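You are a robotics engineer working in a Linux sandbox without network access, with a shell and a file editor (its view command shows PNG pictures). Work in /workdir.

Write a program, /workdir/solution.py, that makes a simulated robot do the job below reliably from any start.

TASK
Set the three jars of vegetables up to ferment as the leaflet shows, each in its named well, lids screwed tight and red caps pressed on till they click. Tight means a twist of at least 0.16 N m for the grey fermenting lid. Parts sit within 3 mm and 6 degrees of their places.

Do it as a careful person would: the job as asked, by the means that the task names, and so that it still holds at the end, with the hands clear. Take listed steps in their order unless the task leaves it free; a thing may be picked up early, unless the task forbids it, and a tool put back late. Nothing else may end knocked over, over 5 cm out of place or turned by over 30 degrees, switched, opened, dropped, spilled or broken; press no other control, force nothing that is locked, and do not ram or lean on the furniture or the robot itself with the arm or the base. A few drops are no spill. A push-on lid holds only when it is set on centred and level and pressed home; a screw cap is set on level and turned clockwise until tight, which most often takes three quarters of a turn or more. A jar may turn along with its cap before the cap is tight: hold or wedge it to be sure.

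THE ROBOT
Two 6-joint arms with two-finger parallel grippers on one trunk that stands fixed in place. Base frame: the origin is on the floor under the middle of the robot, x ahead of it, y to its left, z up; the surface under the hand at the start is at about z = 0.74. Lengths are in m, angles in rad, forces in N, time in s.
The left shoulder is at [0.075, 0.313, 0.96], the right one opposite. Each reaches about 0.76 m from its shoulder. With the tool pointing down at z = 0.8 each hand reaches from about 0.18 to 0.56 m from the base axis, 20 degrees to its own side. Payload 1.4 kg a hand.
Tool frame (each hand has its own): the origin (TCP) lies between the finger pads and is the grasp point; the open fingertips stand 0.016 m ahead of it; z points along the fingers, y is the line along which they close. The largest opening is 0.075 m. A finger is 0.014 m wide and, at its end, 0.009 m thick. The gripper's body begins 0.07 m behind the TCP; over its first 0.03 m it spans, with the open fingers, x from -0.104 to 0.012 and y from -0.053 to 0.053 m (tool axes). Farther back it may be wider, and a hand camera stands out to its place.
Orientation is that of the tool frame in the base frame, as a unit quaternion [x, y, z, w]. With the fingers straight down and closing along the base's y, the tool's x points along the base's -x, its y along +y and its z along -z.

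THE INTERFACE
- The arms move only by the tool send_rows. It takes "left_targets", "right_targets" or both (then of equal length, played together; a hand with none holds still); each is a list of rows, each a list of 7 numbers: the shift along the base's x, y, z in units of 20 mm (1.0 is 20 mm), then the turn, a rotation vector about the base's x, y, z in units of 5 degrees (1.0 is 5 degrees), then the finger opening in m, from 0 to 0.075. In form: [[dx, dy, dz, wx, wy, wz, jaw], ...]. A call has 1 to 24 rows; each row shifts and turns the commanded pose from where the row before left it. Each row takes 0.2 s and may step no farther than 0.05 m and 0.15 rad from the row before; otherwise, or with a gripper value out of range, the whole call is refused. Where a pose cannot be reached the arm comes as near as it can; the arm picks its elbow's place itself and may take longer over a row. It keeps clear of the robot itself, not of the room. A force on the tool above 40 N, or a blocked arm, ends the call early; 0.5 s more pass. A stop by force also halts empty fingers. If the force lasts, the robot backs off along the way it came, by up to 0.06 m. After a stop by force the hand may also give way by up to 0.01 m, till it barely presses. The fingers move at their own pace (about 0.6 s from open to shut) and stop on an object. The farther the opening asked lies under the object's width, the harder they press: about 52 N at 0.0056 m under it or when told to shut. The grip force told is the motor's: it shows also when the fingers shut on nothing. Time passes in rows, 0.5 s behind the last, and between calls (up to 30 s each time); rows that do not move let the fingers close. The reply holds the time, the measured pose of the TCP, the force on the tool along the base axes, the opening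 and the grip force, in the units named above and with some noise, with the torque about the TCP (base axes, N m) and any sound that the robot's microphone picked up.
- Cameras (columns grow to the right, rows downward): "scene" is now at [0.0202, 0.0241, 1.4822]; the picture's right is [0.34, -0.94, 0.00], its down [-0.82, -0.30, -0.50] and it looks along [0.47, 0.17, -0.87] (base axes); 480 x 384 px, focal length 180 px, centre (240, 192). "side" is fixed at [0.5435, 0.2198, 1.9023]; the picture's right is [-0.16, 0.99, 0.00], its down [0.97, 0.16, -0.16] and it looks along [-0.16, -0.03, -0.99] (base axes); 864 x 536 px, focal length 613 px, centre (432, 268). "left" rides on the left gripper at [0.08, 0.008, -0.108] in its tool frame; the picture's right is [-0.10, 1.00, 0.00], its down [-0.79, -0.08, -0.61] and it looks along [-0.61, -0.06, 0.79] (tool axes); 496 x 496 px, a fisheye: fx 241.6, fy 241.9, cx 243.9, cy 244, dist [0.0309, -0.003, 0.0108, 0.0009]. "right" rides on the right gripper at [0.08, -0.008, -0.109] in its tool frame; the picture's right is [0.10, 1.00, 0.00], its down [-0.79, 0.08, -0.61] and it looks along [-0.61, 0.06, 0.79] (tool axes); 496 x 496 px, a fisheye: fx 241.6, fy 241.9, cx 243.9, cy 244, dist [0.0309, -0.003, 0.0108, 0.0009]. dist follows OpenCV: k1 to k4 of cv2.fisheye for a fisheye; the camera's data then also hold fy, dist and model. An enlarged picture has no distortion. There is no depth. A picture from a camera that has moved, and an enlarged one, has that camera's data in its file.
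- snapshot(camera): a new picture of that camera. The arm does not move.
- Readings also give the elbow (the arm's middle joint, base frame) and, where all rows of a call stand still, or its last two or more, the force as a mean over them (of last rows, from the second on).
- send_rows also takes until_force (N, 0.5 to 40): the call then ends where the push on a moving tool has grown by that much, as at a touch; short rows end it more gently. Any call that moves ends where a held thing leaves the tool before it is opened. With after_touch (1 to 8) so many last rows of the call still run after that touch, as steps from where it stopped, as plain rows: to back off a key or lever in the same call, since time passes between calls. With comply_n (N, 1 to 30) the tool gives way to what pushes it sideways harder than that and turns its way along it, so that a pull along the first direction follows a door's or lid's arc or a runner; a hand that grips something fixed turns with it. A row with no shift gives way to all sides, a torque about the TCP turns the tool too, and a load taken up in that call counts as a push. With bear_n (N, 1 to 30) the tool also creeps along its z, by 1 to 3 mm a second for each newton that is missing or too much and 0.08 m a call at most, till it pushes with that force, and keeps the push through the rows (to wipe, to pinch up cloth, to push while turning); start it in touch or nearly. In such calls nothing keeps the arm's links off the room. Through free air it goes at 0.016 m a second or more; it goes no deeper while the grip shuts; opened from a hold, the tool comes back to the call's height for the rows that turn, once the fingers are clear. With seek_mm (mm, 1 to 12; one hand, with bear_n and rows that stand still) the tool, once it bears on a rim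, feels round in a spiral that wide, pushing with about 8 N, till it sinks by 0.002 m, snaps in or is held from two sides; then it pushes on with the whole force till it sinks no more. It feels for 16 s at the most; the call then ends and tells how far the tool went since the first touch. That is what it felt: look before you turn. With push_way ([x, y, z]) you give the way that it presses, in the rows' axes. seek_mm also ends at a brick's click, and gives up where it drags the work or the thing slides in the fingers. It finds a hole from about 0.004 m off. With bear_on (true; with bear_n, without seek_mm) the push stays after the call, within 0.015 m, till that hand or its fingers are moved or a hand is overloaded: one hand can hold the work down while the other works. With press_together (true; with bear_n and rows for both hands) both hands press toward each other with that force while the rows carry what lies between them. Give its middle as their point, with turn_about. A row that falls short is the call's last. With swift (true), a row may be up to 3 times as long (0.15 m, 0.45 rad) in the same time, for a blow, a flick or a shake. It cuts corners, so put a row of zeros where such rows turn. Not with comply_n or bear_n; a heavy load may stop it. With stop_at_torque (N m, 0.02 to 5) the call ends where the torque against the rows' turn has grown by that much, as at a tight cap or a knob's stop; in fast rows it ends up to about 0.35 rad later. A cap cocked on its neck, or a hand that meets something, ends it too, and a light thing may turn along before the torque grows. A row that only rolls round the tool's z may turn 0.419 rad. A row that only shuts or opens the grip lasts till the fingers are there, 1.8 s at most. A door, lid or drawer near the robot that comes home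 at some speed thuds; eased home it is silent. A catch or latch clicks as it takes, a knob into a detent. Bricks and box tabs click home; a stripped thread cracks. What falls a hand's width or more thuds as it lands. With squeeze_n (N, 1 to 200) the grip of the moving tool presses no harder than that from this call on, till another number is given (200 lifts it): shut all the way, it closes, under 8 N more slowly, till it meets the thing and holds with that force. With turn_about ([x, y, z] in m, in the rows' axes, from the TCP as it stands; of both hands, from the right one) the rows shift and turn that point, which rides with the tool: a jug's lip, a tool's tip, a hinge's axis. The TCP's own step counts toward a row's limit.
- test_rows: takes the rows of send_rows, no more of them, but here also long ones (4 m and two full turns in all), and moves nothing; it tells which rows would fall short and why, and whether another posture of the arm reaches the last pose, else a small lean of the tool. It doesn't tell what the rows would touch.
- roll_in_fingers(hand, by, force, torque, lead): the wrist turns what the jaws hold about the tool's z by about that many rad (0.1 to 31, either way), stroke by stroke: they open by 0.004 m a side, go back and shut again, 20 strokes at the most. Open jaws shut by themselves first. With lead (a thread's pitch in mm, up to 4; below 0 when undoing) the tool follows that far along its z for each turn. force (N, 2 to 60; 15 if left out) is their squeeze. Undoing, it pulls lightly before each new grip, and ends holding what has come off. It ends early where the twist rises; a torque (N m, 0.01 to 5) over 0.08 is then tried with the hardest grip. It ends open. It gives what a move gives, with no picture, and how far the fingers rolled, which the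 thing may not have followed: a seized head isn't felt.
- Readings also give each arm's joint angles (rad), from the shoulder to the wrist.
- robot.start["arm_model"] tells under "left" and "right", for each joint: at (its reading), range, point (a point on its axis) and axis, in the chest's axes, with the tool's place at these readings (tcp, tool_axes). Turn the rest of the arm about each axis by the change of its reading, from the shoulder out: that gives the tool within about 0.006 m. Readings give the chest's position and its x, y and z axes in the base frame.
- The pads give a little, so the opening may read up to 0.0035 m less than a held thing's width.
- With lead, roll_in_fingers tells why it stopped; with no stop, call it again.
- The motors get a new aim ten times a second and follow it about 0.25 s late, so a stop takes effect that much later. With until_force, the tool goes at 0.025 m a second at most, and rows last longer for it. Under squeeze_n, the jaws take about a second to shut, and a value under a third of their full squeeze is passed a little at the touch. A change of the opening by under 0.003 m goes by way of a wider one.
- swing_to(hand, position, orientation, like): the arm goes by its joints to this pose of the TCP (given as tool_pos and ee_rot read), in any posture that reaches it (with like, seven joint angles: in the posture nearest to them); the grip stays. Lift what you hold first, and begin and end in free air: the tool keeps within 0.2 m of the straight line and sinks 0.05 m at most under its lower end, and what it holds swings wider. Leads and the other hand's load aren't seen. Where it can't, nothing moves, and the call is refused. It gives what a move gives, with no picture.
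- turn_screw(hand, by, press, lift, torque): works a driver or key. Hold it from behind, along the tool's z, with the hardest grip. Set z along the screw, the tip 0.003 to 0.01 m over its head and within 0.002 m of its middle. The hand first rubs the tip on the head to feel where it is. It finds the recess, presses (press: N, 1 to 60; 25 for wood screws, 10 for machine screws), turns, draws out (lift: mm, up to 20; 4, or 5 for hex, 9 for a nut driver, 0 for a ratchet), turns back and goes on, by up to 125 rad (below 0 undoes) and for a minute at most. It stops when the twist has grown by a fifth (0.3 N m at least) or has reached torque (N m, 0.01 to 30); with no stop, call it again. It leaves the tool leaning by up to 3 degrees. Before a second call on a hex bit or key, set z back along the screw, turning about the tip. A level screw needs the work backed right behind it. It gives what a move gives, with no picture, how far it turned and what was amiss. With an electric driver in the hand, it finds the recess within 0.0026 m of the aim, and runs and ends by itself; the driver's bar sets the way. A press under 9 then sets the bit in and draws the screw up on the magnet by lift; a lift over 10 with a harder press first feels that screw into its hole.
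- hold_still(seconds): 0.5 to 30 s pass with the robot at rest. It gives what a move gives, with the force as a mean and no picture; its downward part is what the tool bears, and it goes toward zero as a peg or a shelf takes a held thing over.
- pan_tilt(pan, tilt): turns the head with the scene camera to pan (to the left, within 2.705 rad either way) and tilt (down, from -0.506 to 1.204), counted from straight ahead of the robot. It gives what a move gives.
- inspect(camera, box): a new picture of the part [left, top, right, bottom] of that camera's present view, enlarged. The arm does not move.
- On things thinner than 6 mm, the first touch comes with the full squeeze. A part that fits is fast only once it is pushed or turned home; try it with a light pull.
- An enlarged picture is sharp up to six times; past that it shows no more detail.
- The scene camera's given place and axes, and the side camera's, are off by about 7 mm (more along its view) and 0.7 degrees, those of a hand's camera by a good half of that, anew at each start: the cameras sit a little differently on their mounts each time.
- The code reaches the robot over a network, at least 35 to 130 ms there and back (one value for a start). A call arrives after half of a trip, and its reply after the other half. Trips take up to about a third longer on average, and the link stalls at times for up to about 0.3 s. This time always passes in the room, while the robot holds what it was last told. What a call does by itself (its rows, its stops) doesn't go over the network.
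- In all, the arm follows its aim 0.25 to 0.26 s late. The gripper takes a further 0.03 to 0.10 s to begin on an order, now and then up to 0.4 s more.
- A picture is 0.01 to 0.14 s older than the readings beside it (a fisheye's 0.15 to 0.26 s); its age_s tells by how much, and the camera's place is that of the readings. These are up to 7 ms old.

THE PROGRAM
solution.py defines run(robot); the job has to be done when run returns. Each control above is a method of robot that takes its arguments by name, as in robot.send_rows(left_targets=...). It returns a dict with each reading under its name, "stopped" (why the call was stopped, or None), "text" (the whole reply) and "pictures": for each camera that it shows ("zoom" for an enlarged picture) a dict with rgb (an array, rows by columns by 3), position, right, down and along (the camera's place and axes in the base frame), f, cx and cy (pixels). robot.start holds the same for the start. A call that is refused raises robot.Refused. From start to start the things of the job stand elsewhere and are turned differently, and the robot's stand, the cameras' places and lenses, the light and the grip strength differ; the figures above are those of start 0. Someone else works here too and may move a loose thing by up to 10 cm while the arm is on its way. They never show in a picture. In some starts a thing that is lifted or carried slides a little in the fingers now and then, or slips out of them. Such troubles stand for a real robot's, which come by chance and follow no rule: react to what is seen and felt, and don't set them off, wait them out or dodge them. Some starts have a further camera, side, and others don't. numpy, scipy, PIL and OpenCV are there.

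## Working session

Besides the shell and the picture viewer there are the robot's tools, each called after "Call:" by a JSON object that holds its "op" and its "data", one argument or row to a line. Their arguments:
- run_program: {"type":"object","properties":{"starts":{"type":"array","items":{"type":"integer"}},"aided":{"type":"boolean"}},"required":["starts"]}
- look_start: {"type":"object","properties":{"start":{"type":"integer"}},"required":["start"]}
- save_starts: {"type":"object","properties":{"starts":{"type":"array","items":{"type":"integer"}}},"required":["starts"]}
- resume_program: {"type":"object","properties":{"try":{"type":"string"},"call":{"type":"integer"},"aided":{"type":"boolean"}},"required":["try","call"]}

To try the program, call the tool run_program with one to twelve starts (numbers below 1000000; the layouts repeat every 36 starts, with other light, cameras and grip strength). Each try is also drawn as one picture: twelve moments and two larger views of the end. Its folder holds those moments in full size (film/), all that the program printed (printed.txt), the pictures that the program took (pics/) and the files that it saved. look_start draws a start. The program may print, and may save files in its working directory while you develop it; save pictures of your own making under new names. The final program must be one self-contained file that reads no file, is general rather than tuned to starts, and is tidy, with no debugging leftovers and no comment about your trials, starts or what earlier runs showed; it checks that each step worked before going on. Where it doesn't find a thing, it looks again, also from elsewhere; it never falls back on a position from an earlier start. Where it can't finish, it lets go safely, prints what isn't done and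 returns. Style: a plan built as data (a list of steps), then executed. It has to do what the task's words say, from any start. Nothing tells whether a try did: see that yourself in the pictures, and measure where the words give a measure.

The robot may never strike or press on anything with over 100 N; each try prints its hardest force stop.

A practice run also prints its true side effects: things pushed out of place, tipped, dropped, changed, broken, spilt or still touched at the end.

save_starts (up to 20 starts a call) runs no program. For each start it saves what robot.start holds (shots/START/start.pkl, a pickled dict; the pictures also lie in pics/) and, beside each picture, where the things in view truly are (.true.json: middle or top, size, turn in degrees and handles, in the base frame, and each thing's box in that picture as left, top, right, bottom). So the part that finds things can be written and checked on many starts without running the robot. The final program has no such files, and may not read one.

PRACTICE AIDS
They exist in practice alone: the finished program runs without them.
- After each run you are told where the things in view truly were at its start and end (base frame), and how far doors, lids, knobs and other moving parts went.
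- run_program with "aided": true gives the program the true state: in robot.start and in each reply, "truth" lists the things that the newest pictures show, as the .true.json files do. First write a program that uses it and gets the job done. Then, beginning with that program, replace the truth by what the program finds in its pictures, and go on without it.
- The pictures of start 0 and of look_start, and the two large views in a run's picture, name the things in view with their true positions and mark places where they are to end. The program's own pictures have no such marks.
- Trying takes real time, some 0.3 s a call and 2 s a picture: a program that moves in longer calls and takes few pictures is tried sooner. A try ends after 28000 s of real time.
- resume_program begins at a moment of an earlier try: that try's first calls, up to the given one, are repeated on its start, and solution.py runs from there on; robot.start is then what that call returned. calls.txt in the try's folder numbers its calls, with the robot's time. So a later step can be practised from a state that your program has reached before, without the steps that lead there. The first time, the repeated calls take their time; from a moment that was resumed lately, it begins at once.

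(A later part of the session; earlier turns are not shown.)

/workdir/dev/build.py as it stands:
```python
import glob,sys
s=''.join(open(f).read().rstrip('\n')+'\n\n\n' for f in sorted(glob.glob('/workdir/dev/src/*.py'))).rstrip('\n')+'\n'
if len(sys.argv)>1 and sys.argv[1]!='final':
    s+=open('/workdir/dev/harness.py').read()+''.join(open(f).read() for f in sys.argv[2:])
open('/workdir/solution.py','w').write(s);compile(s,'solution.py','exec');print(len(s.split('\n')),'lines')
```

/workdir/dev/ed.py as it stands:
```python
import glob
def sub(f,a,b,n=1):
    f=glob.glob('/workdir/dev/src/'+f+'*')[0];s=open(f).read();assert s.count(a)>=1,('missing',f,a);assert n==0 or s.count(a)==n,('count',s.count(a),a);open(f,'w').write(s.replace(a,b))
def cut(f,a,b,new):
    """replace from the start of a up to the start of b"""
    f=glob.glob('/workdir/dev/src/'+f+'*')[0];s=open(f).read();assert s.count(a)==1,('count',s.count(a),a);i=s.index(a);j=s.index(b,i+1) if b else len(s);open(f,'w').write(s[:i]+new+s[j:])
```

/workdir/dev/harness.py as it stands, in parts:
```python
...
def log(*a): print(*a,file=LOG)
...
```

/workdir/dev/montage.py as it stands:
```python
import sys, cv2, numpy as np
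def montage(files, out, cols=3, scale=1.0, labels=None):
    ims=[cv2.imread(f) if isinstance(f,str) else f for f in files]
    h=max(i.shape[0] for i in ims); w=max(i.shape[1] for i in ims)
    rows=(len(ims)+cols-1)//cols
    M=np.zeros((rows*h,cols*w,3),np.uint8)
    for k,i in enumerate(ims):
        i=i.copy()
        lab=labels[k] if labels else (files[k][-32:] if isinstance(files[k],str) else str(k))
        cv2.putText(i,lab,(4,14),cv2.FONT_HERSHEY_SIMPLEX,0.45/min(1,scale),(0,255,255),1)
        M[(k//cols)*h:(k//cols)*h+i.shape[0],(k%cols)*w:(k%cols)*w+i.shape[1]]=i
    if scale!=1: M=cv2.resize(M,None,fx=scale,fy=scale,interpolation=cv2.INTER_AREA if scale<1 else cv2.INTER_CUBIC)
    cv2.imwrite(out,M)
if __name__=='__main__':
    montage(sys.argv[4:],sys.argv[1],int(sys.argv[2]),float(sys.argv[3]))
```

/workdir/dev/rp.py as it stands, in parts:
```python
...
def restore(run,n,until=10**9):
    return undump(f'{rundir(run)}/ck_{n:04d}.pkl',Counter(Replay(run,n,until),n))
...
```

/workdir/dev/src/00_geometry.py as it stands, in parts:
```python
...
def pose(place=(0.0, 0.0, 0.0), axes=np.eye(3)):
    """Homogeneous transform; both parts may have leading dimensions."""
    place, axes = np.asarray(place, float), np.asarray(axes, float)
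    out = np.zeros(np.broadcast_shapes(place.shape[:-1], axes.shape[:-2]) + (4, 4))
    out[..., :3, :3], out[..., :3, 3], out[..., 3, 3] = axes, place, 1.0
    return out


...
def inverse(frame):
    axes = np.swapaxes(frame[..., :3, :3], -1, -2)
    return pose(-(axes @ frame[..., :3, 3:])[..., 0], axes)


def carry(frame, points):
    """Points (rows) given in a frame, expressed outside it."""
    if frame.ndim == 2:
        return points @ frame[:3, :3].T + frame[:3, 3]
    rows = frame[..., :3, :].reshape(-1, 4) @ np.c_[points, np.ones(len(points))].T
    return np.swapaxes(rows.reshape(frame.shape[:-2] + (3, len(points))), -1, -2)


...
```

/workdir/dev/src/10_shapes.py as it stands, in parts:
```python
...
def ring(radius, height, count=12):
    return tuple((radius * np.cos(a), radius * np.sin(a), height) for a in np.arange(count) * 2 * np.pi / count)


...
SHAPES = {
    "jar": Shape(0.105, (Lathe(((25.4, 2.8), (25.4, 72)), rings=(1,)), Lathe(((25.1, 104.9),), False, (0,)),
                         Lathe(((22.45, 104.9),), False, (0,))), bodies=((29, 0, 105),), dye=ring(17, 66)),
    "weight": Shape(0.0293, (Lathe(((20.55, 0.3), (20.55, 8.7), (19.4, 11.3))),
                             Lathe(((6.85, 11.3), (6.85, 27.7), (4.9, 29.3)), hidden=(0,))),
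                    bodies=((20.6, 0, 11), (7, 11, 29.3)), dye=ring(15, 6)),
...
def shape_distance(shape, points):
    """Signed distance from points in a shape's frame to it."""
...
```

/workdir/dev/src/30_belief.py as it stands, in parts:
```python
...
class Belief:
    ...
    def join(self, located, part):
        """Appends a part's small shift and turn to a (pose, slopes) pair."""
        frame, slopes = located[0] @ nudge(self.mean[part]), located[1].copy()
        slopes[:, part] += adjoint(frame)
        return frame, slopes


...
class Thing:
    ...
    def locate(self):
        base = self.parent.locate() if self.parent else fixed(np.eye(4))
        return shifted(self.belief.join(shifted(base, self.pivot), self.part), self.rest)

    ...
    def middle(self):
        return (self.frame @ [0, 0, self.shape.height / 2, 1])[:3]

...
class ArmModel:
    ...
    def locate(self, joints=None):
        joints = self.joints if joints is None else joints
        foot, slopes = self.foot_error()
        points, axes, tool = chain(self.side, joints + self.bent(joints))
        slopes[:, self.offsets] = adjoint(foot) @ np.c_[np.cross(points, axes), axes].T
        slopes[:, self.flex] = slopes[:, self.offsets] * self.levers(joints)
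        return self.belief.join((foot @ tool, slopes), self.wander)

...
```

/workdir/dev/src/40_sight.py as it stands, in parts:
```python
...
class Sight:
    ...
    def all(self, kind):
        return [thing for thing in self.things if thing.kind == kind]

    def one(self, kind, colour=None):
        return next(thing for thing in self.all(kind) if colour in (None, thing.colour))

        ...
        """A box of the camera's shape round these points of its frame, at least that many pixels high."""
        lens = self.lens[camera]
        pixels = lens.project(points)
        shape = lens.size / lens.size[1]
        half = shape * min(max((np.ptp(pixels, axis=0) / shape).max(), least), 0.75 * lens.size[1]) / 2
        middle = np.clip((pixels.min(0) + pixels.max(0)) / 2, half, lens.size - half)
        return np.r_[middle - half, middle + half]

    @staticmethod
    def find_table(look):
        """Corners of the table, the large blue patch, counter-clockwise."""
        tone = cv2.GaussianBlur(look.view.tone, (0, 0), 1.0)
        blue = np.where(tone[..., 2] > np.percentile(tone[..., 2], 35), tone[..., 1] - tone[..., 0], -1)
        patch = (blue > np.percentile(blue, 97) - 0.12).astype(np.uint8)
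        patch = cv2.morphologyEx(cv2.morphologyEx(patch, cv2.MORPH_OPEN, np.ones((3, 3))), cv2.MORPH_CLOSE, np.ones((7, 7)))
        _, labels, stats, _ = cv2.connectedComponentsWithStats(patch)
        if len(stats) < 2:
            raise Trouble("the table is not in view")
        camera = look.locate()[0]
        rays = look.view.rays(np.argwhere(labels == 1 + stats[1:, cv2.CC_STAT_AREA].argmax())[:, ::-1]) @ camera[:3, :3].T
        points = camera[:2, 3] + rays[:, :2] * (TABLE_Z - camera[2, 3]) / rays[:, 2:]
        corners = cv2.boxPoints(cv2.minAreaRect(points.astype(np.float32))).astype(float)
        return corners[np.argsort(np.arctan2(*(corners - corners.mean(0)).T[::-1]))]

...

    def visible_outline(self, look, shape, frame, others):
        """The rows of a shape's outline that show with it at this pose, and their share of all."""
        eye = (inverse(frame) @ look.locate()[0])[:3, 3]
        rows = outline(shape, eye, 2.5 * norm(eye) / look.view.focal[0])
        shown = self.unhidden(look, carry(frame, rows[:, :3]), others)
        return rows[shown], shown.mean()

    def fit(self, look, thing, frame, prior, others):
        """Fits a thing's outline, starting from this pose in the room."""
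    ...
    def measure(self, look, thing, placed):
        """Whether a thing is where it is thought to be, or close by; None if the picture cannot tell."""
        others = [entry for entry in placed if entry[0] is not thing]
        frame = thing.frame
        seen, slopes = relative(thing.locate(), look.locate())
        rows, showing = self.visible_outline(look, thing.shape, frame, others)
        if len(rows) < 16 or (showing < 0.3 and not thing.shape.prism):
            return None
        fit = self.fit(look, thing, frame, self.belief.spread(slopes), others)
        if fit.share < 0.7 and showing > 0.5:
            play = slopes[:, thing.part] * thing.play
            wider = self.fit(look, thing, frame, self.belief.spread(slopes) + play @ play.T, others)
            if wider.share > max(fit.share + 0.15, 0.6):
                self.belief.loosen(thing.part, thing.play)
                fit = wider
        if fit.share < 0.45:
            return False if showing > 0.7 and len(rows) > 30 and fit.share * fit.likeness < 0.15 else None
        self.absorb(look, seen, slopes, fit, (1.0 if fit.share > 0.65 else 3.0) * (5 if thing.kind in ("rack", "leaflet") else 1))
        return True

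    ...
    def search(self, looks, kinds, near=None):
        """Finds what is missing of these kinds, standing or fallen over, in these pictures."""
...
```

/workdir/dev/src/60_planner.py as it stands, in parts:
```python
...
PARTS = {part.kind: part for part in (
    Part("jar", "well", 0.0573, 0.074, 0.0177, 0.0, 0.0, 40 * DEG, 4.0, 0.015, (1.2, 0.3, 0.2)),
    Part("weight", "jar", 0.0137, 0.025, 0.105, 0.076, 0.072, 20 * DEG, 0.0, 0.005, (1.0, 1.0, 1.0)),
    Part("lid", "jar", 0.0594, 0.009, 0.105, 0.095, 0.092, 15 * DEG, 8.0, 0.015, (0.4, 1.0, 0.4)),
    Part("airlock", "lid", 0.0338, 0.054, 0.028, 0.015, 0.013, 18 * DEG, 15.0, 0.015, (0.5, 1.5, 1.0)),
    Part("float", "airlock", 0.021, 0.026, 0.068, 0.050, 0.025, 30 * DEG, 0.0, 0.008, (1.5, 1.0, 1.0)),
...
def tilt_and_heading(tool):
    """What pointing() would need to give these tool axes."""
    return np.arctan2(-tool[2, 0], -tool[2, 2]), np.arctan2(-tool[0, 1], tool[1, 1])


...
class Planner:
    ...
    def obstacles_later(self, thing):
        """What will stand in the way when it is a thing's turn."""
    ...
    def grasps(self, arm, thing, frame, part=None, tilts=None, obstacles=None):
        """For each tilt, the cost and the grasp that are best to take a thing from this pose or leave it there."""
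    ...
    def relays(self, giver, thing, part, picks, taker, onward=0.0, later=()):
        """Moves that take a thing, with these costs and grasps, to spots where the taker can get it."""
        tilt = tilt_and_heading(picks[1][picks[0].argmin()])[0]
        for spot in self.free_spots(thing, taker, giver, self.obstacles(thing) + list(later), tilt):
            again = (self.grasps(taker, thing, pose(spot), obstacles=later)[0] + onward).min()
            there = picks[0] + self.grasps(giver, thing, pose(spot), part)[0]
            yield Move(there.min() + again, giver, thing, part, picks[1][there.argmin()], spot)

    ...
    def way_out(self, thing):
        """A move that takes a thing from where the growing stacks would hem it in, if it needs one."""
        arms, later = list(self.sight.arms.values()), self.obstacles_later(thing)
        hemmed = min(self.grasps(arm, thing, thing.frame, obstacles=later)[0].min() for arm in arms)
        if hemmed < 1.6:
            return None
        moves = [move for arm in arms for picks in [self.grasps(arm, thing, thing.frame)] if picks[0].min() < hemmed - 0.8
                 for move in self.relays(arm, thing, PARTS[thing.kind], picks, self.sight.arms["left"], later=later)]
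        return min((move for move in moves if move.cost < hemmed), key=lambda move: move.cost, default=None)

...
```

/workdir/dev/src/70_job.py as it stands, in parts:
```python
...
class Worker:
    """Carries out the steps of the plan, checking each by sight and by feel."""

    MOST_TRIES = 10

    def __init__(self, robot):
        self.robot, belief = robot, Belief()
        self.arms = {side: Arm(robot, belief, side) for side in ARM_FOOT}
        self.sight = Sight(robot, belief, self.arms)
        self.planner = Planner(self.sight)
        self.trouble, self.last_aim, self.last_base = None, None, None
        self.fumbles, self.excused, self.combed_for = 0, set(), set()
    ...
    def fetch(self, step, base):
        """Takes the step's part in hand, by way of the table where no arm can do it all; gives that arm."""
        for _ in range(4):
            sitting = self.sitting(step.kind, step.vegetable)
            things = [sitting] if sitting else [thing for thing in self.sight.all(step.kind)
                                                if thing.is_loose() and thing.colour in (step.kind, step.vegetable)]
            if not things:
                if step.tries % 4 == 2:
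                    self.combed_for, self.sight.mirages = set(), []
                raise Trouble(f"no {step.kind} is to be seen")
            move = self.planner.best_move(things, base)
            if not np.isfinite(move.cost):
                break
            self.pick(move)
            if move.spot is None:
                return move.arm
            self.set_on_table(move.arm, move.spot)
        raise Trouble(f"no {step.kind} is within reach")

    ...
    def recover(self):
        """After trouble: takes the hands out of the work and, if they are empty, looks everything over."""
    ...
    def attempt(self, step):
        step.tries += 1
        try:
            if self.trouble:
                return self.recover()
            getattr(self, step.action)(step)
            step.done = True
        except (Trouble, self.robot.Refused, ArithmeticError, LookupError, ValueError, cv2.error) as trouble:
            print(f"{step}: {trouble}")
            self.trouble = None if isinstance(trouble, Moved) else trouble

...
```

Call:
{"op": "run_program", "data": {
  "starts": [0,2],
  "aided": true
}}

```text
start 0: the program ran to its end; ended at 1134 s after 617 calls; force stops 0; side effects: none; picture: runs/020_start0/film.png
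truly, at the start (base frame, m): fermenting jar stand middle [0.338, 0.232, 0.754], turned -90.0 degrees; kraut jar middle [0.372, 0.684, 0.792], turned 65.0 degrees; stoneware weight middle [0.375, 0.594, 0.755], turned 148.0 degrees; clear airlock middle [0.309, -0.095, 0.774], turned 45.0 degrees; yellow airlock float middle [0.397, -0.249, 0.755], turned -13.0 degrees; beet jar middle [0.522, 0.399, 0.792], turned 68.0 degrees; stoneware weight middle [0.289, 0.529, 0.755], turned 125.0 degrees; clear airlock middle [0.316, -0.159, 0.774], turned 129.0 degrees; yellow airlock float middle [0.432, 0.127, 0.755], turned -102.0 degrees; carrot jar middle [0.642, 0.575, 0.792], turned 41.0 degrees; stoneware weight middle [0.468, 0.557, 0.755], turned 64.0 degrees; clear airlock middle [0.573, -0.242, 0.774], turned -21.0 degrees; yellow airlock float middle [0.588, -0.035, 0.755], turned -3.0 degrees; grey fermenting lid middle [0.413, 0.455, 0.754], turned 118.0 degrees; red airlock cap middle [0.383, -0.057, 0.746], turned -39.0 degrees; grey fermenting lid middle [0.499, 0.284, 0.754], turned -137.0 degrees
truly, at the end (base frame, m): fermenting jar stand middle [0.338, 0.232, 0.754], turned -90.0 degrees; kraut jar middle [0.336, 0.333, 0.802], turned -22.0 degrees; stoneware weight middle [0.337, 0.234, 0.837], turned 52.0 degrees; clear airlock middle [0.336, 0.333, 0.889], turned 110.0 degrees; yellow airlock float middle [0.336, 0.231, 0.895], turned 68.0 degrees; beet jar middle [0.337, 0.234, 0.802], turned 1.0 degrees; stoneware weight middle [0.339, 0.134, 0.837], turned 7.0 degrees; clear airlock middle [0.337, 0.233, 0.889], turned 177.0 degrees; yellow airlock float middle [0.335, 0.332, 0.895], turned -64.0 degrees; carrot jar middle [0.339, 0.134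, 0.802], turned -49.0 degrees; stoneware weight middle [0.336, 0.334, 0.837], turned -2.0 degrees; clear airlock middle [0.339, 0.133, 0.889], turned 30.0 degrees; yellow airlock float middle [0.338, 0.131, 0.895], turned 16.0 degrees; grey fermenting lid middle [0.337, 0.234, 0.856], turned 39.0 degrees; red airlock cap middle [0.336, 0.333, 0.92], turned 16.0 degrees; grey fermenting lid middle [0.336, 0.333, 0.856], turned -169.0 degrees
lid for the kraut: a float is not where it was
float for the kraut: a float is not where it was
float for the kraut: a cap is not where it was
undone 0

start 2: the program ran to its end; ended at 1029 s after 584 calls; force stops 0; side effects: none; picture: runs/020_start2/film.png
truly, at the start (base frame, m): fermenting jar stand middle [0.317, 0.197, 0.754], turned -92.0 degrees; kraut jar middle [0.445, 0.501, 0.792], turned -134.0 degrees; stoneware weight middle [0.418, 0.619, 0.755], turned -17.0 degrees; clear airlock middle [0.561, -0.223, 0.774], turned 111.0 degrees; yellow airlock float middle [0.234, 0.207, 0.755], turned -167.0 degrees; beet jar middle [0.533, 0.493, 0.792], turned -176.0 degrees; stoneware weight middle [0.64, 0.567, 0.755], turned 136.0 degrees; clear airlock middle [0.327, -0.274, 0.774], turned 175.0 degrees; yellow airlock float middle [0.409, -0.004, 0.755], turned 115.0 degrees; carrot jar middle [0.257, 0.587, 0.792], turned 81.0 degrees; stoneware weight middle [0.337, 0.424, 0.755], turned 76.0 degrees; clear airlock middle [0.27, -0.191, 0.774], turned -90.0 degrees; yellow airlock float middle [0.26, 0.012, 0.755], turned 112.0 degrees; grey fermenting lid middle [0.449, 0.281, 0.754], turned -73.0 degrees; red airlock cap middle [0.307, -0.063, 0.746], turned -65.0 degrees;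 grey fermenting lid middle [0.426, 0.195, 0.754], turned 85.0 degrees
truly, at the end (base frame, m): fermenting jar stand middle [0.317, 0.197, 0.754], turned -92.0 degrees; kraut jar middle [0.32, 0.297, 0.802], turned 154.0 degrees; stoneware weight middle [0.315, 0.199, 0.837], turned -116.0 degrees; clear airlock middle [0.316, 0.199, 0.889], turned 166.0 degrees; yellow airlock float middle [0.234, 0.207, 0.755], turned -167.0 degrees; beet jar middle [0.316, 0.198, 0.802], turned 104.0 degrees; stoneware weight middle [0.311, 0.099, 0.837], turned 75.0 degrees; clear airlock middle [0.312, 0.098, 0.889], turned -138.0 degrees; yellow airlock float middle [0.316, 0.199, 0.895], turned 118.0 degrees; carrot jar middle [0.312, 0.098, 0.802], turned -43.0 degrees; stoneware weight middle [0.319, 0.297, 0.837], turned 7.0 degrees; clear airlock middle [0.319, 0.297, 0.889], turned -24.0 degrees; yellow airlock float middle [0.32, 0.297, 0.895], turned 173.0 degrees; grey fermenting lid middle [0.316, 0.198, 0.856], turned -103.0 degrees; red airlock cap middle [0.319, 0.297, 0.92], turned -11.0 degrees; grey fermenting lid middle [0.312, 0.098, 0.856], turned 81.0 degrees
float for the carrot: no float is within reach
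float for the carrot: no float is within reach
float for the carrot: no float is within reach
float for the carrot: no float is within reach
float for the carrot: no float is within reach
undone 2
```

```bash
cd /workdir/runs; for s in 0 2; do grep -E "^(STEP|PICK|TROUBLE|END|UNDONE|  LOSE|  FOUND|  SURVEY|   TEXT)" 020_start$s/log.txt | cut -c1-330 | grep -v FOUND | awk '/^STEP/{printf "\n%s", $0; next}{printf " | %s",$0}' | sed 's/for the //; s/cpu.*wall/w/' ; echo; done
```

```text
STEP look round  try 0 call 0 w 1 |   SURVEY missing []
STEP make room  try 0 call 13 w 40
STEP jar kraut  try 0 call 13 w 41 | PICK jar left at[364.4 680.7 792.6] cost 0.00 tilt 15 short 0 spot None
STEP jar beet  try 0 call 43 w 126 | PICK jar left at[517.5 396.7 792.6] cost 0.01 tilt 15 short 0 spot None
STEP jar carrot  try 0 call 65 w 187 | PICK jar left at[635.9 572.6 792.5] cost 0.66 tilt 40 short 0 spot None
STEP weight kraut  try 0 call 95 w 266 | PICK weight left at[463.2 554.5 754.5] cost 0.16 tilt 15 short 0 spot None
STEP weight beet  try 0 call 123 w 349 | PICK weight left at[370.7 590.9 754.7] cost 0.16 tilt 15 short 0 spot None
STEP weight carrot  try 0 call 143 w 414 | PICK weight left at[284.5 526.0 754.7] cost 0.16 tilt 15 short 0 spot None
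STEP lid kraut  try 0 call 170 w 504 | PICK lid left at[495.4 281.7 753.8] cost 0.02 tilt 15 short 0 spot None | TROUBLE Trouble('a float is not where it was') at ['fit:1977', 'fetch:1965', 'pick:1785', 'check_loose:1734']
STEP lid kraut (recover) try 1 call 173 w 515 |   LOSE float [586.6 -38.0 755.0] |   SURVEY missing []
STEP lid kraut  try 2 call 183 w 537 | PICK lid left at[495.4 282.0 753.9] cost 0.02 tilt 15 short 0 spot None
STEP lid beet  try 0 call 233 w 725 | PICK lid left at[408.6 453.0 753.7] cost 0.02 tilt 15 short 0 spot None
STEP lid carrot  try 0 call 279 w 872 | PICK lid left at[474.1 113.5 754.0] cost 0.03 tilt 15 short 0 spot None
STEP make room  try 0 call 327 w 1044
STEP airlock kraut  try 0 call 327 w 1045 | PICK airlock left at[306.6 -98.8 774.0] cost 0.01 tilt 15 short 0 spot None
STEP airlock beet  try 0 call 351 w 1125 | PICK airlock left at[313.8 -163.0 774.1] cost 0.01 tilt 15 short 0 spot None
STEP airlock carrot  try 0 call 377 w 1206 | PICK airlock right at[572.7 -245.1 774.0] cost 0.57 tilt 25 short 0 spot None
STEP float kraut  try 0 call 410 w 1308 | PICK float left at[433.2 126.2 754.8] cost 0.14 tilt 10 short 0 spot None | TROUBLE Trouble('a float is not where it was') at ['fit:1977', 'fetch:1965', 'pick:1785', 'check_loose:1734']
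STEP float kraut (recover) try 1 call 416 w 1334 |   SURVEY missing []
STEP float kraut  try 2 call 427 w 1355 | PICK float left at[432.9 126.2 754.8] cost 0.14 tilt 10 short 0 spot None | TROUBLE Trouble('a cap is not where it was') at ['fit:1977', 'fetch:1965', 'pick:1785', 'check_loose:1734']
STEP float kraut (recover) try 3 call 431 w 1373 |   SURVEY missing []
STEP float kraut  try 4 call 442 w 1394 | PICK float left at[433.0 126.1 754.8] cost 0.14 tilt 10 short 0 spot None
STEP float beet  try 0 call 464 w 1463 | PICK float right at[399.4 -251.6 754.9] cost 1.13 tilt 15 short 0 spot [ 0.3023 -0.0007  0.74  ] | PICK float left at[304.5 -0.0 755.1] cost 0.12 tilt 15 short 0 spot None
STEP float carrot  try 0 call 511 w 1594 | PICK float right at[561.1 -74.7 754.7] cost 1.34 tilt 30 short 0 spot None
STEP cap kraut  try 0 call 535 w 1670 | PICK cap left at[384.6 -58.2 745.8] cost 0.03 tilt 15 short 0 spot None |    TEXT 557 heard: snap
STEP cap beet  try 0 call 562 w 1784 | PICK cap left at[436.9 48.6 745.9] cost 0.10 tilt 15 short 0 spot None |    TEXT 579 heard: snap
STEP cap carrot  try 0 call 584 w 1871 | PICK cap right at[464.8 -222.5 745.9] cost 0.94 tilt 30 short 0 spot None |    TEXT 602 heard: snap
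STEP look round  try 0 call 607 w 1972

STEP look round  try 0 call 0 w 0 |   SURVEY missing []
STEP make room  try 0 call 13 w 38
STEP jar kraut  try 0 call 13 w 40 | PICK jar left at[445.1 487.8 792.6] cost 0.00 tilt 15 short 0 spot None
STEP jar beet  try 0 call 41 w 127 | PICK jar left at[532.6 480.3 792.5] cost 0.01 tilt 15 short 0 spot None
STEP jar carrot  try 0 call 64 w 187 | PICK jar left at[256.5 578.8 792.5] cost 0.01 tilt 15 short 0 spot None
STEP weight kraut  try 0 call 88 w 256 | PICK weight left at[336.2 415.1 754.5] cost 0.16 tilt 15 short 0 spot None
STEP weight beet  try 0 call 118 w 348 | PICK weight left at[419.3 608.7 754.5] cost 0.16 tilt 15 short 0 spot None
STEP weight carrot  try 0 call 145 w 430 | PICK weight left at[640.0 553.8 754.5] cost 1.44 tilt 40 short 0 spot [ 0.3919 -0.247   0.74  ] | PICK weight right at[398.1 -251.7 754.8] cost 0.15 tilt 15 short 0 spot None
STEP lid kraut  try 0 call 207 w 623 | PICK lid left at[450.4 104.2 754.0] cost 0.09 tilt 15 short 0 spot None
STEP lid beet  try 0 call 260 w 804 | PICK lid left at[446.6 270.3 753.7] cost 0.09 tilt 15 short 0 spot None
STEP lid carrot  try 0 call 308 w 968 | PICK lid left at[421.8 184.5 753.9] cost 0.16 tilt 15 short 0 spot None
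STEP make room  try 0 call 362 w 1177
STEP airlock kraut  try 0 call 362 w 1178 | PICK airlock left at[261.4 -200.7 774.0] cost 0.11 tilt 15 short 0 spot None
STEP airlock beet  try 0 call 387 w 1244 | PICK airlock right at[553.9 -235.7 774.0] cost 1.61 tilt 35 short 0 spot None
STEP airlock carrot  try 0 call 415 w 1342 | PICK airlock right at[318.3 -284.7 774.0] cost 0.13 tilt 20 short 0 spot None
STEP float kraut  try 0 call 439 w 1418 | PICK float left at[254.0 3.4 755.1] cost 0.13 tilt 10 short 0 spot None
STEP float beet  try 0 call 462 w 1492 | PICK float left at[403.0 -14.0 755.0] cost 0.17 tilt 10 short 0 spot None
STEP float carrot  try 0 call 487 w 1566 | TROUBLE Trouble('no float is within reach') at ['fit:1977', 'fetch:1969']
STEP float carrot (recover) try 1 call 487 w 1566 |   SURVEY missing []
STEP float carrot  try 2 call 497 w 1583 | TROUBLE Trouble('no float is within reach') at ['fit:1977', 'fetch:1969']
STEP float carrot (recover) try 3 call 497 w 1584 |   SURVEY missing []
STEP float carrot  try 4 call 505 w 1598 | TROUBLE Trouble('no float is within reach') at ['fit:1977', 'fetch:1969']
STEP float carrot (recover) try 5 call 505 w 1599 |   SURVEY missing []
STEP float carrot  try 6 call 513 w 1615 | TROUBLE Trouble('no float is within reach') at ['fit:1977', 'fetch:1969']
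STEP float carrot (recover) try 7 call 513 w 1616 |   SURVEY missing []
STEP float carrot  try 8 call 521 w 1631 | TROUBLE Trouble('no float is within reach') at ['fit:1977', 'fetch:1969']
STEP float carrot (recover) try 9 call 521 w 1632 |   SURVEY missing []
STEP cap kraut  try 0 call 529 w 1650 | PICK cap left at[299.8 -72.2 745.9] cost 0.03 tilt 15 short 0 spot None |    TEXT 547 heard: snap
STEP cap beet  try 0 call 552 w 1751 | PICK cap left at[369.7 -102.2 745.8] cost 0.04 tilt 15 short 0 spot None |    TEXT 570 heard: snap
STEP look round  try 0 call 575 w 1859
```

View /workdir/runs/020_start2/film.png

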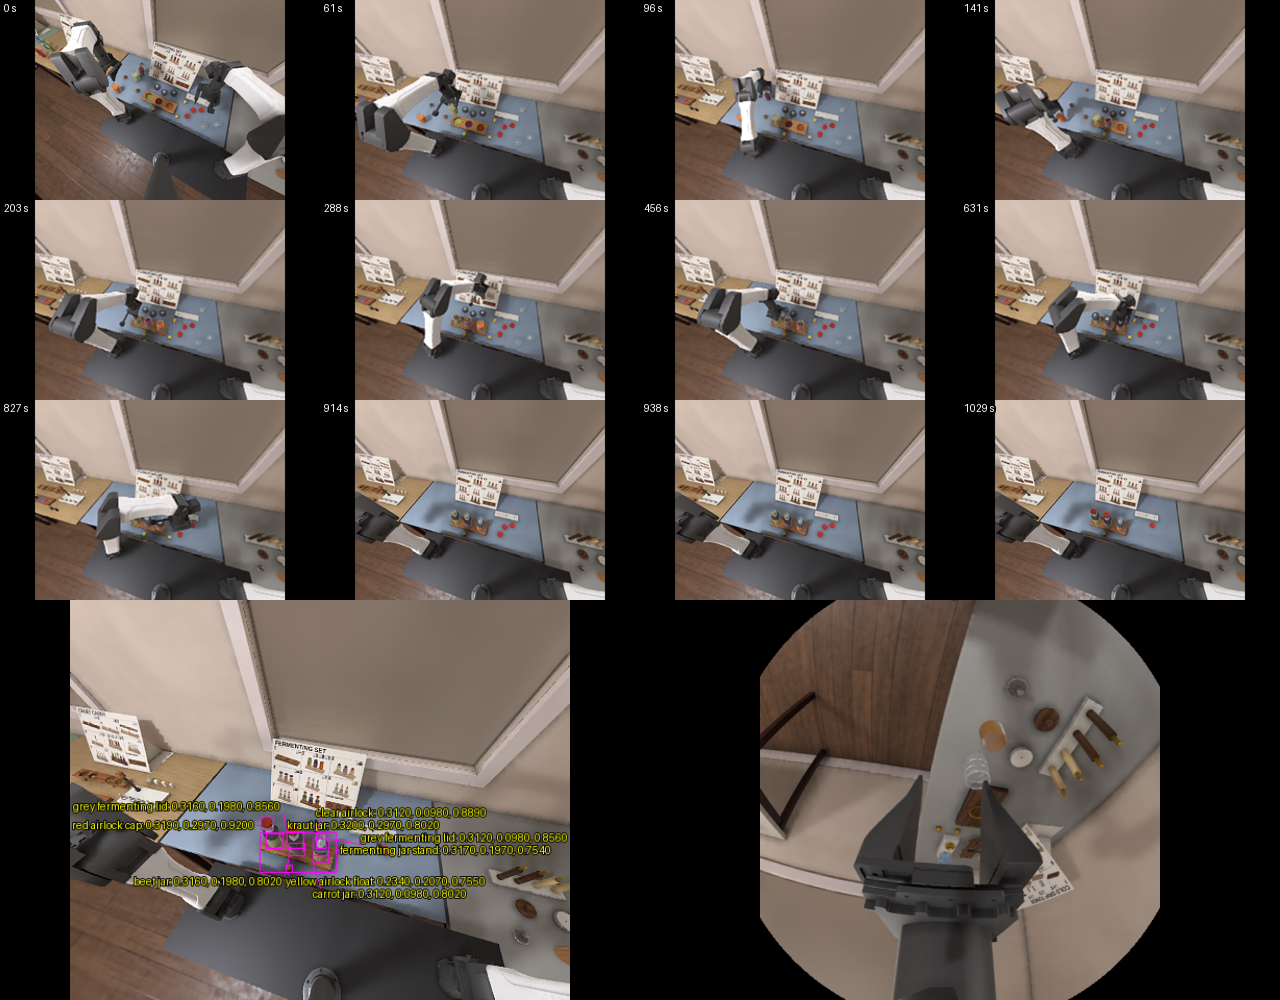

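```bash
cd /workdir/runs; for s in 0 2; do tail -12 020_start$s/log.txt | cut -c1-700; grep ^STEP 020_start$s/log.txt | tail -1; done; ls 020_start0 | tr '\n' ' '; du -sh 020_start0; nproc; free -m
```

```text
  look 611 lea:none sta:0.93[0.0 0.0 -0.0] rac:1.00[0.2 0.0 0.0]  sta-true[0.1 -0.5 -0.1] lean 0.3/0
  look 617 rac:1.00 
  look 617 sta:0.81 rac:1.00 wel:0.87 wel:0.91 wel:0.82 cap:0.95 cap:1.00 cap:0.93 flo:0.94 flo:0.92 lid:0.77 lid:0.83 lid:0.88 
  look 617 sta:0.99 wel:0.89 cap:0.98 flo:0.89 lid:0.77 
  look 617 rac:1.00 
  look 617 rac:0.97 cap:0.98 cap:0.96 cap:1.00 
  look 617 cap:1.00 
  SURVEY missing []
END kraut jar est[-1.0 1.4 0.5] | weight est[0.1 -0.1 0.0] true[0.0 1.0 35.0] t0 | lid est[-0.0 0.1 -0.5] true[0.0 0.0 54.0] t0 | airlock est[-0.4 -0.4 0.4] true[0.0 0.0 33.0] t0 | float est[-0.4 -0.8 -0.3] true[-1.0 -1.0 6.0] t0 | cap est[0.0 0.2 -0.2] true[0.0 0.0 31.0] t0
END beet jar est[-0.2 1.5 0.4] | weight est[0.8 -0.3 0.6] true[0.0 0.0 35.0] t0 | lid est[-0.0 -0.0 -0.1] true[0.0 0.0 54.0] t0 | airlock est[-0.4 -0.0 0.3] true[0.0 -1.0 33.0] t0 | float est[-0.8 -2.0 -0.1] true[-1.0 -2.0 6.0] t1 | cap est[0.1 0.1 -0.3]
END carrot jar est[0.6 1.7 0.5] | weight est[0.4 0.1 0.4] true[0.0 0.0 35.0] t0 | lid est[-0.0 0.1 0.4] | airlock est[0.2 -0.0 0.1] | float est[-0.4 -1.7 -0.3] true[-1.0 -2.0 6.0] t1 | cap est[0.1 0.1 -0.7]
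UNDONE [] calls 617 cpu 209 wall 1972
STEP look round  try 0 call 607 cpu 204 wall 1952
  look 578 lea:1.00[-0.0 -0.0 0.1] sta:0.88[-0.0 -0.0 -0.0] rac:1.00[-0.0 0.0 0.0]  sta-true[-4.1 -9.5 -0.2] lean 0.3/0
  look 584 sta:0.96 rac:1.00 cap:1.00 
  look 584 lea:0.96 sta:0.90 rac:1.00 wel:0.81 wel:0.92 wel:0.85 cap:1.00 cap:0.98 flo:0.86 flo:0.91 lid:0.80 lid:0.84 lid:0.84 air:0.84 
  look 584 sta:0.89 cap:1.00 flo:0.92 lid:0.76 
  look 584 lea:1.00 rac:1.00 cap:0.98 
  look 584 lea:0.98 rac:1.00 cap:0.98 cap:0.95 flo:0.94 lid:0.73 
  look 584 lea:0.83 cap:0.94 
  SURVEY missing []
END kraut jar est[-1.0 0.8 0.5] | weight est[0.2 -0.5 -0.3] true[-1.0 0.0 35.0] t0 | lid est[0.0 0.0 -0.4] | airlock est[-0.3 0.1 0.2] | float est[0.7 0.1 -0.3] true[1.0 0.0 6.0] t0 | cap est[-0.0 0.2 -0.3] true[0.0 0.0 31.0] t0
END beet jar est[-1.1 1.6 0.6] | weight est[-0.5 0.1 1.0] true[-1.0 1.0 35.0] t0 | lid est[0.0 -0.1 0.1] true[0.0 0.0 54.0] t0 | airlock est[0.0 0.3 -0.0] true[0.0 1.0 33.0] t0 | float est[0.3 0.1 -0.1] true[0.0 0.0 6.0] t0 | cap est[-0.2 0.2 -0.3]
END carrot jar est[-1.5 1.5 0.9] | weight est[0.1 -0.0 0.2] true[-1.0 1.0 35.0] t0 | lid est[-0.1 -0.0 0.2] true[0.0 0.0 54.0] t0 | airlock est[-0.2 -0.0 -0.2] true[0.0 0.0 33.0] t0
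UNDONE ['float for the carrot', 'cap for the carrot'] calls 584 cpu 219 wall 1859
STEP look round  try 0 call 575 cpu 212 wall 1841
calls.txt ck_0000.pkl ck_0013.pkl ck_0043.pkl ck_0065.pkl ck_0095.pkl ck_0123.pkl ck_0143.pkl ck_0170.pkl ck_0173.pkl ck_0183.pkl ck_0233.pkl ck_0279.pkl ck_0327.pkl ck_0351.pkl ck_0377.pkl ck_0410.pkl ck_0416.pkl ck_0427.pkl ck_0431.pkl ck_0442.pkl ck_0464.pkl ck_0511.pkl ck_0535.pkl ck_0562.pkl ck_0584.pkl ck_0607.pkl ck_0617.pkl film film.png log.txt ov pics printed.txt replies.pkl solution.py start.pkl 98M	020_start0
2
               total        used        free      shared  buff/cache   available
Mem:            3987         348        3537          13         324        3638
Swap:              0           0           0
```

```bash
cd /workdir/dev; cat > q1.py <<'EOF'
from rp import *
for n in (13,362):
    W,plan=restore('020_start2',n);S=W.sight;P=W.planner
    t=min(S.all('float'),key=lambda t:t.middle[0]);print(t.middle, S.one('stand').middle)
    for a in W.arms.values():
        for nm,ob in(('now',None),('later',P.obstacles_later(t)),('none',[(SHAPES['cap'],pose([2,2,0]))])):
            c,g=P.grasps(a,t,t.frame,obstacles=ob);i=c.argmin()
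            print(n,a.side,nm,c.min().round(2),np.degrees(tilt_and_heading(g[i])).round(), np.isfinite(c).sum())
    print(P.way_out(t))
EOF
python q1.py
```

```text
[0.2308 0.1965 0.755 ] [0.3143 0.1848 0.754 ]
13 left now 0.04 [ -0. -31.] 18
13 left later 1.39 [ 30. -91.] 1
13 left none 0.04 [ -0. -31.] 21
13 right now 0.4 [ -5. -34.] 13
13 right later inf [-60.  71.] 0
13 right none 0.34 [ -5. -34.] 18
None
[0.2302 0.1986 0.7549] [0.3135 0.1874 0.7539]
362 left now inf [-60. -31.] 0
362 left later inf [-60. -31.] 0
362 left none 0.08 [ -5. -31.] 16
362 right now inf [-60.  71.] 0
362 right later inf [-60.  71.] 0
362 right none 0.35 [ 45. 116.] 15
None
```

```bash
cd /workdir/runs; grep -n MISS 020_start0/log.txt | cut -c1-260; echo; grep -n MISS 020_start2/log.txt | cut -c1-260; cd ../dev; python montage.py /tmp/m.png 2 1.3 ../runs/020_start0/ov/0415.jpg ../runs/020_start0/ov/0430.jpg
```

```text
75:  look 52 sta:0.87 lid:0.75 cap:0.95 cap:0.99 wei:0.76 jar:0.68 jar:0.61 wel:0.87 wel:0.85 wel:0.97 air:MISS air:0.46 
106:  look 83 sta:0.70 lid:MISS lid:0.57 cap:0.99 jar:0.50 jar:0.82 wel:0.81 wel:0.88 air:MISS air:0.55 
159:  look 133 sta:0.85 wei:0.94 wei:0.59 flo:0.99 lid:0.73 lid:0.77 lid:0.61 cap:0.68 cap:0.99 jar:0.52 jar:0.59 jar:0.58 wel:0.84 wel:0.81 wel:0.81 air:MISS 
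201:  look 172 sta:0.99 lid:0.89 flo:0.77 lid:0.59 cap:0.78 flo:MISS 
208:  look 183 rac:0.99[-4.8 -1.7 0.7] cap:0.96 cap:1.00 cap:1.00 flo:MISS flo:1.00 air:0.83 air:0.87 air:0.85 
211:  look 183 rac:0.99 cap:1.00 flo:MISS air:0.87 
276:  look 243 sta:0.85 lid:0.85 lid:0.89 wei:0.62 wei:0.52 flo:0.88 cap:0.96 jar:0.62 jar:0.64 wel:0.90 wel:0.67 wel:0.78 air:MISS air:0.54 
323:  look 290 sta:0.86 lid:0.94 lid:0.82 wei:0.49 flo:0.78 cap:0.99 jar:0.62 wel:0.83 wel:0.78 wel:0.52 air:MISS air:0.50 
427:  look 394 sta:0.75[3.8 -3.6 3.5] lid:0.75 lid:0.58 cap:1.00 cap:0.81 flo:0.91 lid:MISS wel:0.87 air:0.79 air:0.68 
448:  look 415 sta:0.98 lid:0.78 flo:0.97 cap:0.98 cap:0.52 cap:1.00 flo:MISS wel:0.79 air:0.82 
465:  look 430 sta:0.97 lid:0.79 flo:0.99 cap:0.98 cap:MISS cap:1.00 flo:0.47 wel:0.77 air:0.79 
482:  look 445 sta:0.97 lid:0.77 flo:0.99 cap:0.98 cap:MISS cap:1.00 flo:MISS wel:0.74 air:0.76 
560:  look 524 sta:0.81 flo:1.00 lid:0.77 flo:0.89 lid:0.53 cap:0.87 flo:0.86 lid:MISS wel:0.84 wel:0.89 air:0.81 air:0.83 air:0.67 
```

View /tmp/m.png

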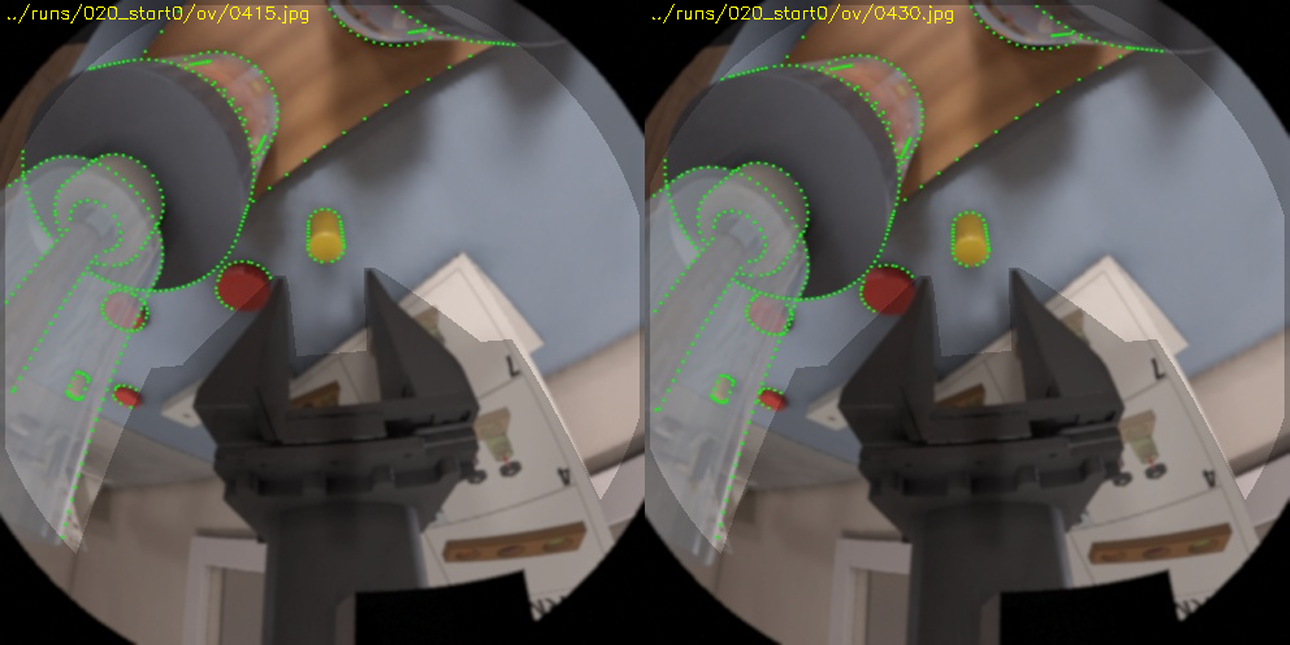

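```bash
cd /workdir/dev; cat > e1.py <<'EOF'
from ed import *
sub('40','''            return False if showing > 0.7 and len(rows) > 30 and fit.share * fit.likeness < 0.15 else None
''','''            plain = showing > 0.7 and len(rows) > 30 and not self.is_veiled(look, thing, others)
            return False if plain and fit.share * fit.likeness < 0.15 else None
''')
sub('40','''    def visible_outline(self''','''    @staticmethod
    def is_veiled(look, thing, others):
        """Whether a thing is seen through the wall of a clear one, other than its own base."""
        ray = np.linspace(thing.middle, look.locate()[0][:3, 3], 60)
        return any(shape_distance(other.shape, carry(inverse(frame), ray)).min() < 0.003 for other, frame in others
                   if other.kind in ("jar", "airlock") and other is not thing.parent and not thing.shape.prism)

    def visible_outline(self''')
cut('60','''        hemmed = min(self.grasps(arm, thing, thing.frame, obstacles=later)''','''        return min((move for move in moves if move.cost < hemmed)''','''        places = pose(0.009 * np.array(ring(1, 0, 4))) @ thing.frame
        hemmed, place = max(((min(self.grasps(arm, thing, place, obstacles=later)[0].min() for arm in arms), place)
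                             for place in places), key=lambda entry: entry[0])
        if hemmed < 1.6 or min(self.grasps(arm, thing, place)[0].min() for arm in arms) + 0.8 >= hemmed:
            return None
        moves = [move for arm in arms for picks in [self.grasps(arm, thing, thing.frame)] if picks[0].min() < hemmed - 0.8
                 for move in self.relays(arm, thing, PARTS[thing.kind], picks, self.sight.arms["left"], later=later)]
''')
sub('70','''        step.tries += 1
        try:
            if self.trouble:
                return self.recover()
''','''        step.tries += 1
        try:
            if self.trouble:
                self.recover()
                step.tries -= 1
                return
''')
sub('70','MOST_TRIES = 10','MOST_TRIES = 8')
sub('70','if step.tries % 4 == 2:','if step.tries % 3 == 2:')
EOF
python e1.py; python q1.py | grep -v -E "left|right" | cut -c1-200; python build.py dev
```

```text
[0.2308 0.1965 0.755 ] [0.3143 0.1848 0.754 ]
Move(cost=np.float64(0.08469592162902623), arm=<rp.Arm object at 0x7f107a508ec0>, thing=<rp.Thing object at 0x7f108e7ff4d0>, part=Part(kind='float', onto='airlock', width=0.021, grasp=0.026, mouth=0.0
       [ 0.5181,  0.8553,  0.    ,  0.    ],
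       [ 0.    ,  0.    , -1.    ,  0.037 ],
       [ 0.    ,  0.    ,  0.    ,  1.    ]]), spot=array([0.3169, 0.668 , 0.74  ]))
[0.2302 0.1986 0.7549] [0.3135 0.1874 0.7539]
None
2247 lines
```

```bash
cd /workdir/dev; cat > sm.py <<'EOF'
import sys,glob,re
for d in sorted(glob.glob(f'/workdir/runs/{sys.argv[1]}_start*'),key=lambda d:int(d.split('start')[1])):
    print('==',d.split('/')[-1]);step=''
    for l in open(d+'/log.txt'):
        l=l.rstrip()
        if l.startswith('STEP'): step=re.sub(r' for the| cpu.*','',l[5:])
        elif l.startswith('TROUBLE'): print('  ',step,'|',l[8:200])
        elif l.startswith('  LOSE') or 'SURVEY' in l and '[]' not in l: print('     ',l.strip())
        elif 'TEXT' in l and 'snap' not in l: print('     ',l.strip()[:160])
        elif l.startswith('PICK') and 'spot None' not in l and '-r' in sys.argv: print('     relay',l[5:120])
        elif l.startswith('END'):
            o=[]
            for p in l[4:].split(' | '):
                m=re.search(r'(\w+) est\[(\S+) (\S+) (\S+)\](?: true\[(\S+) (\S+) (\S+)\] t(\d+))?',p)
                if m:
                    e=(float(m[2])**2+float(m[3])**2)**.5;t=m[5] and (float(m[5])**2+float(m[6])**2)**.5
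                    if e>2.0 or abs(float(m[4]))>1.5 or t and (t>2.3 or int(m[8])>2): o.append(m[0])
            if o: print('   END',l.split()[1],' | '.join(o))
        elif l.startswith(('UNDONE','Traceback','WALL')): print('  ',l[:200])
EOF
(while true; do free -m | awk 'NR==2{print $3}'; sleep 60; done > /tmp/mem.txt 2>&1 &)
```

```text
(no output)
```

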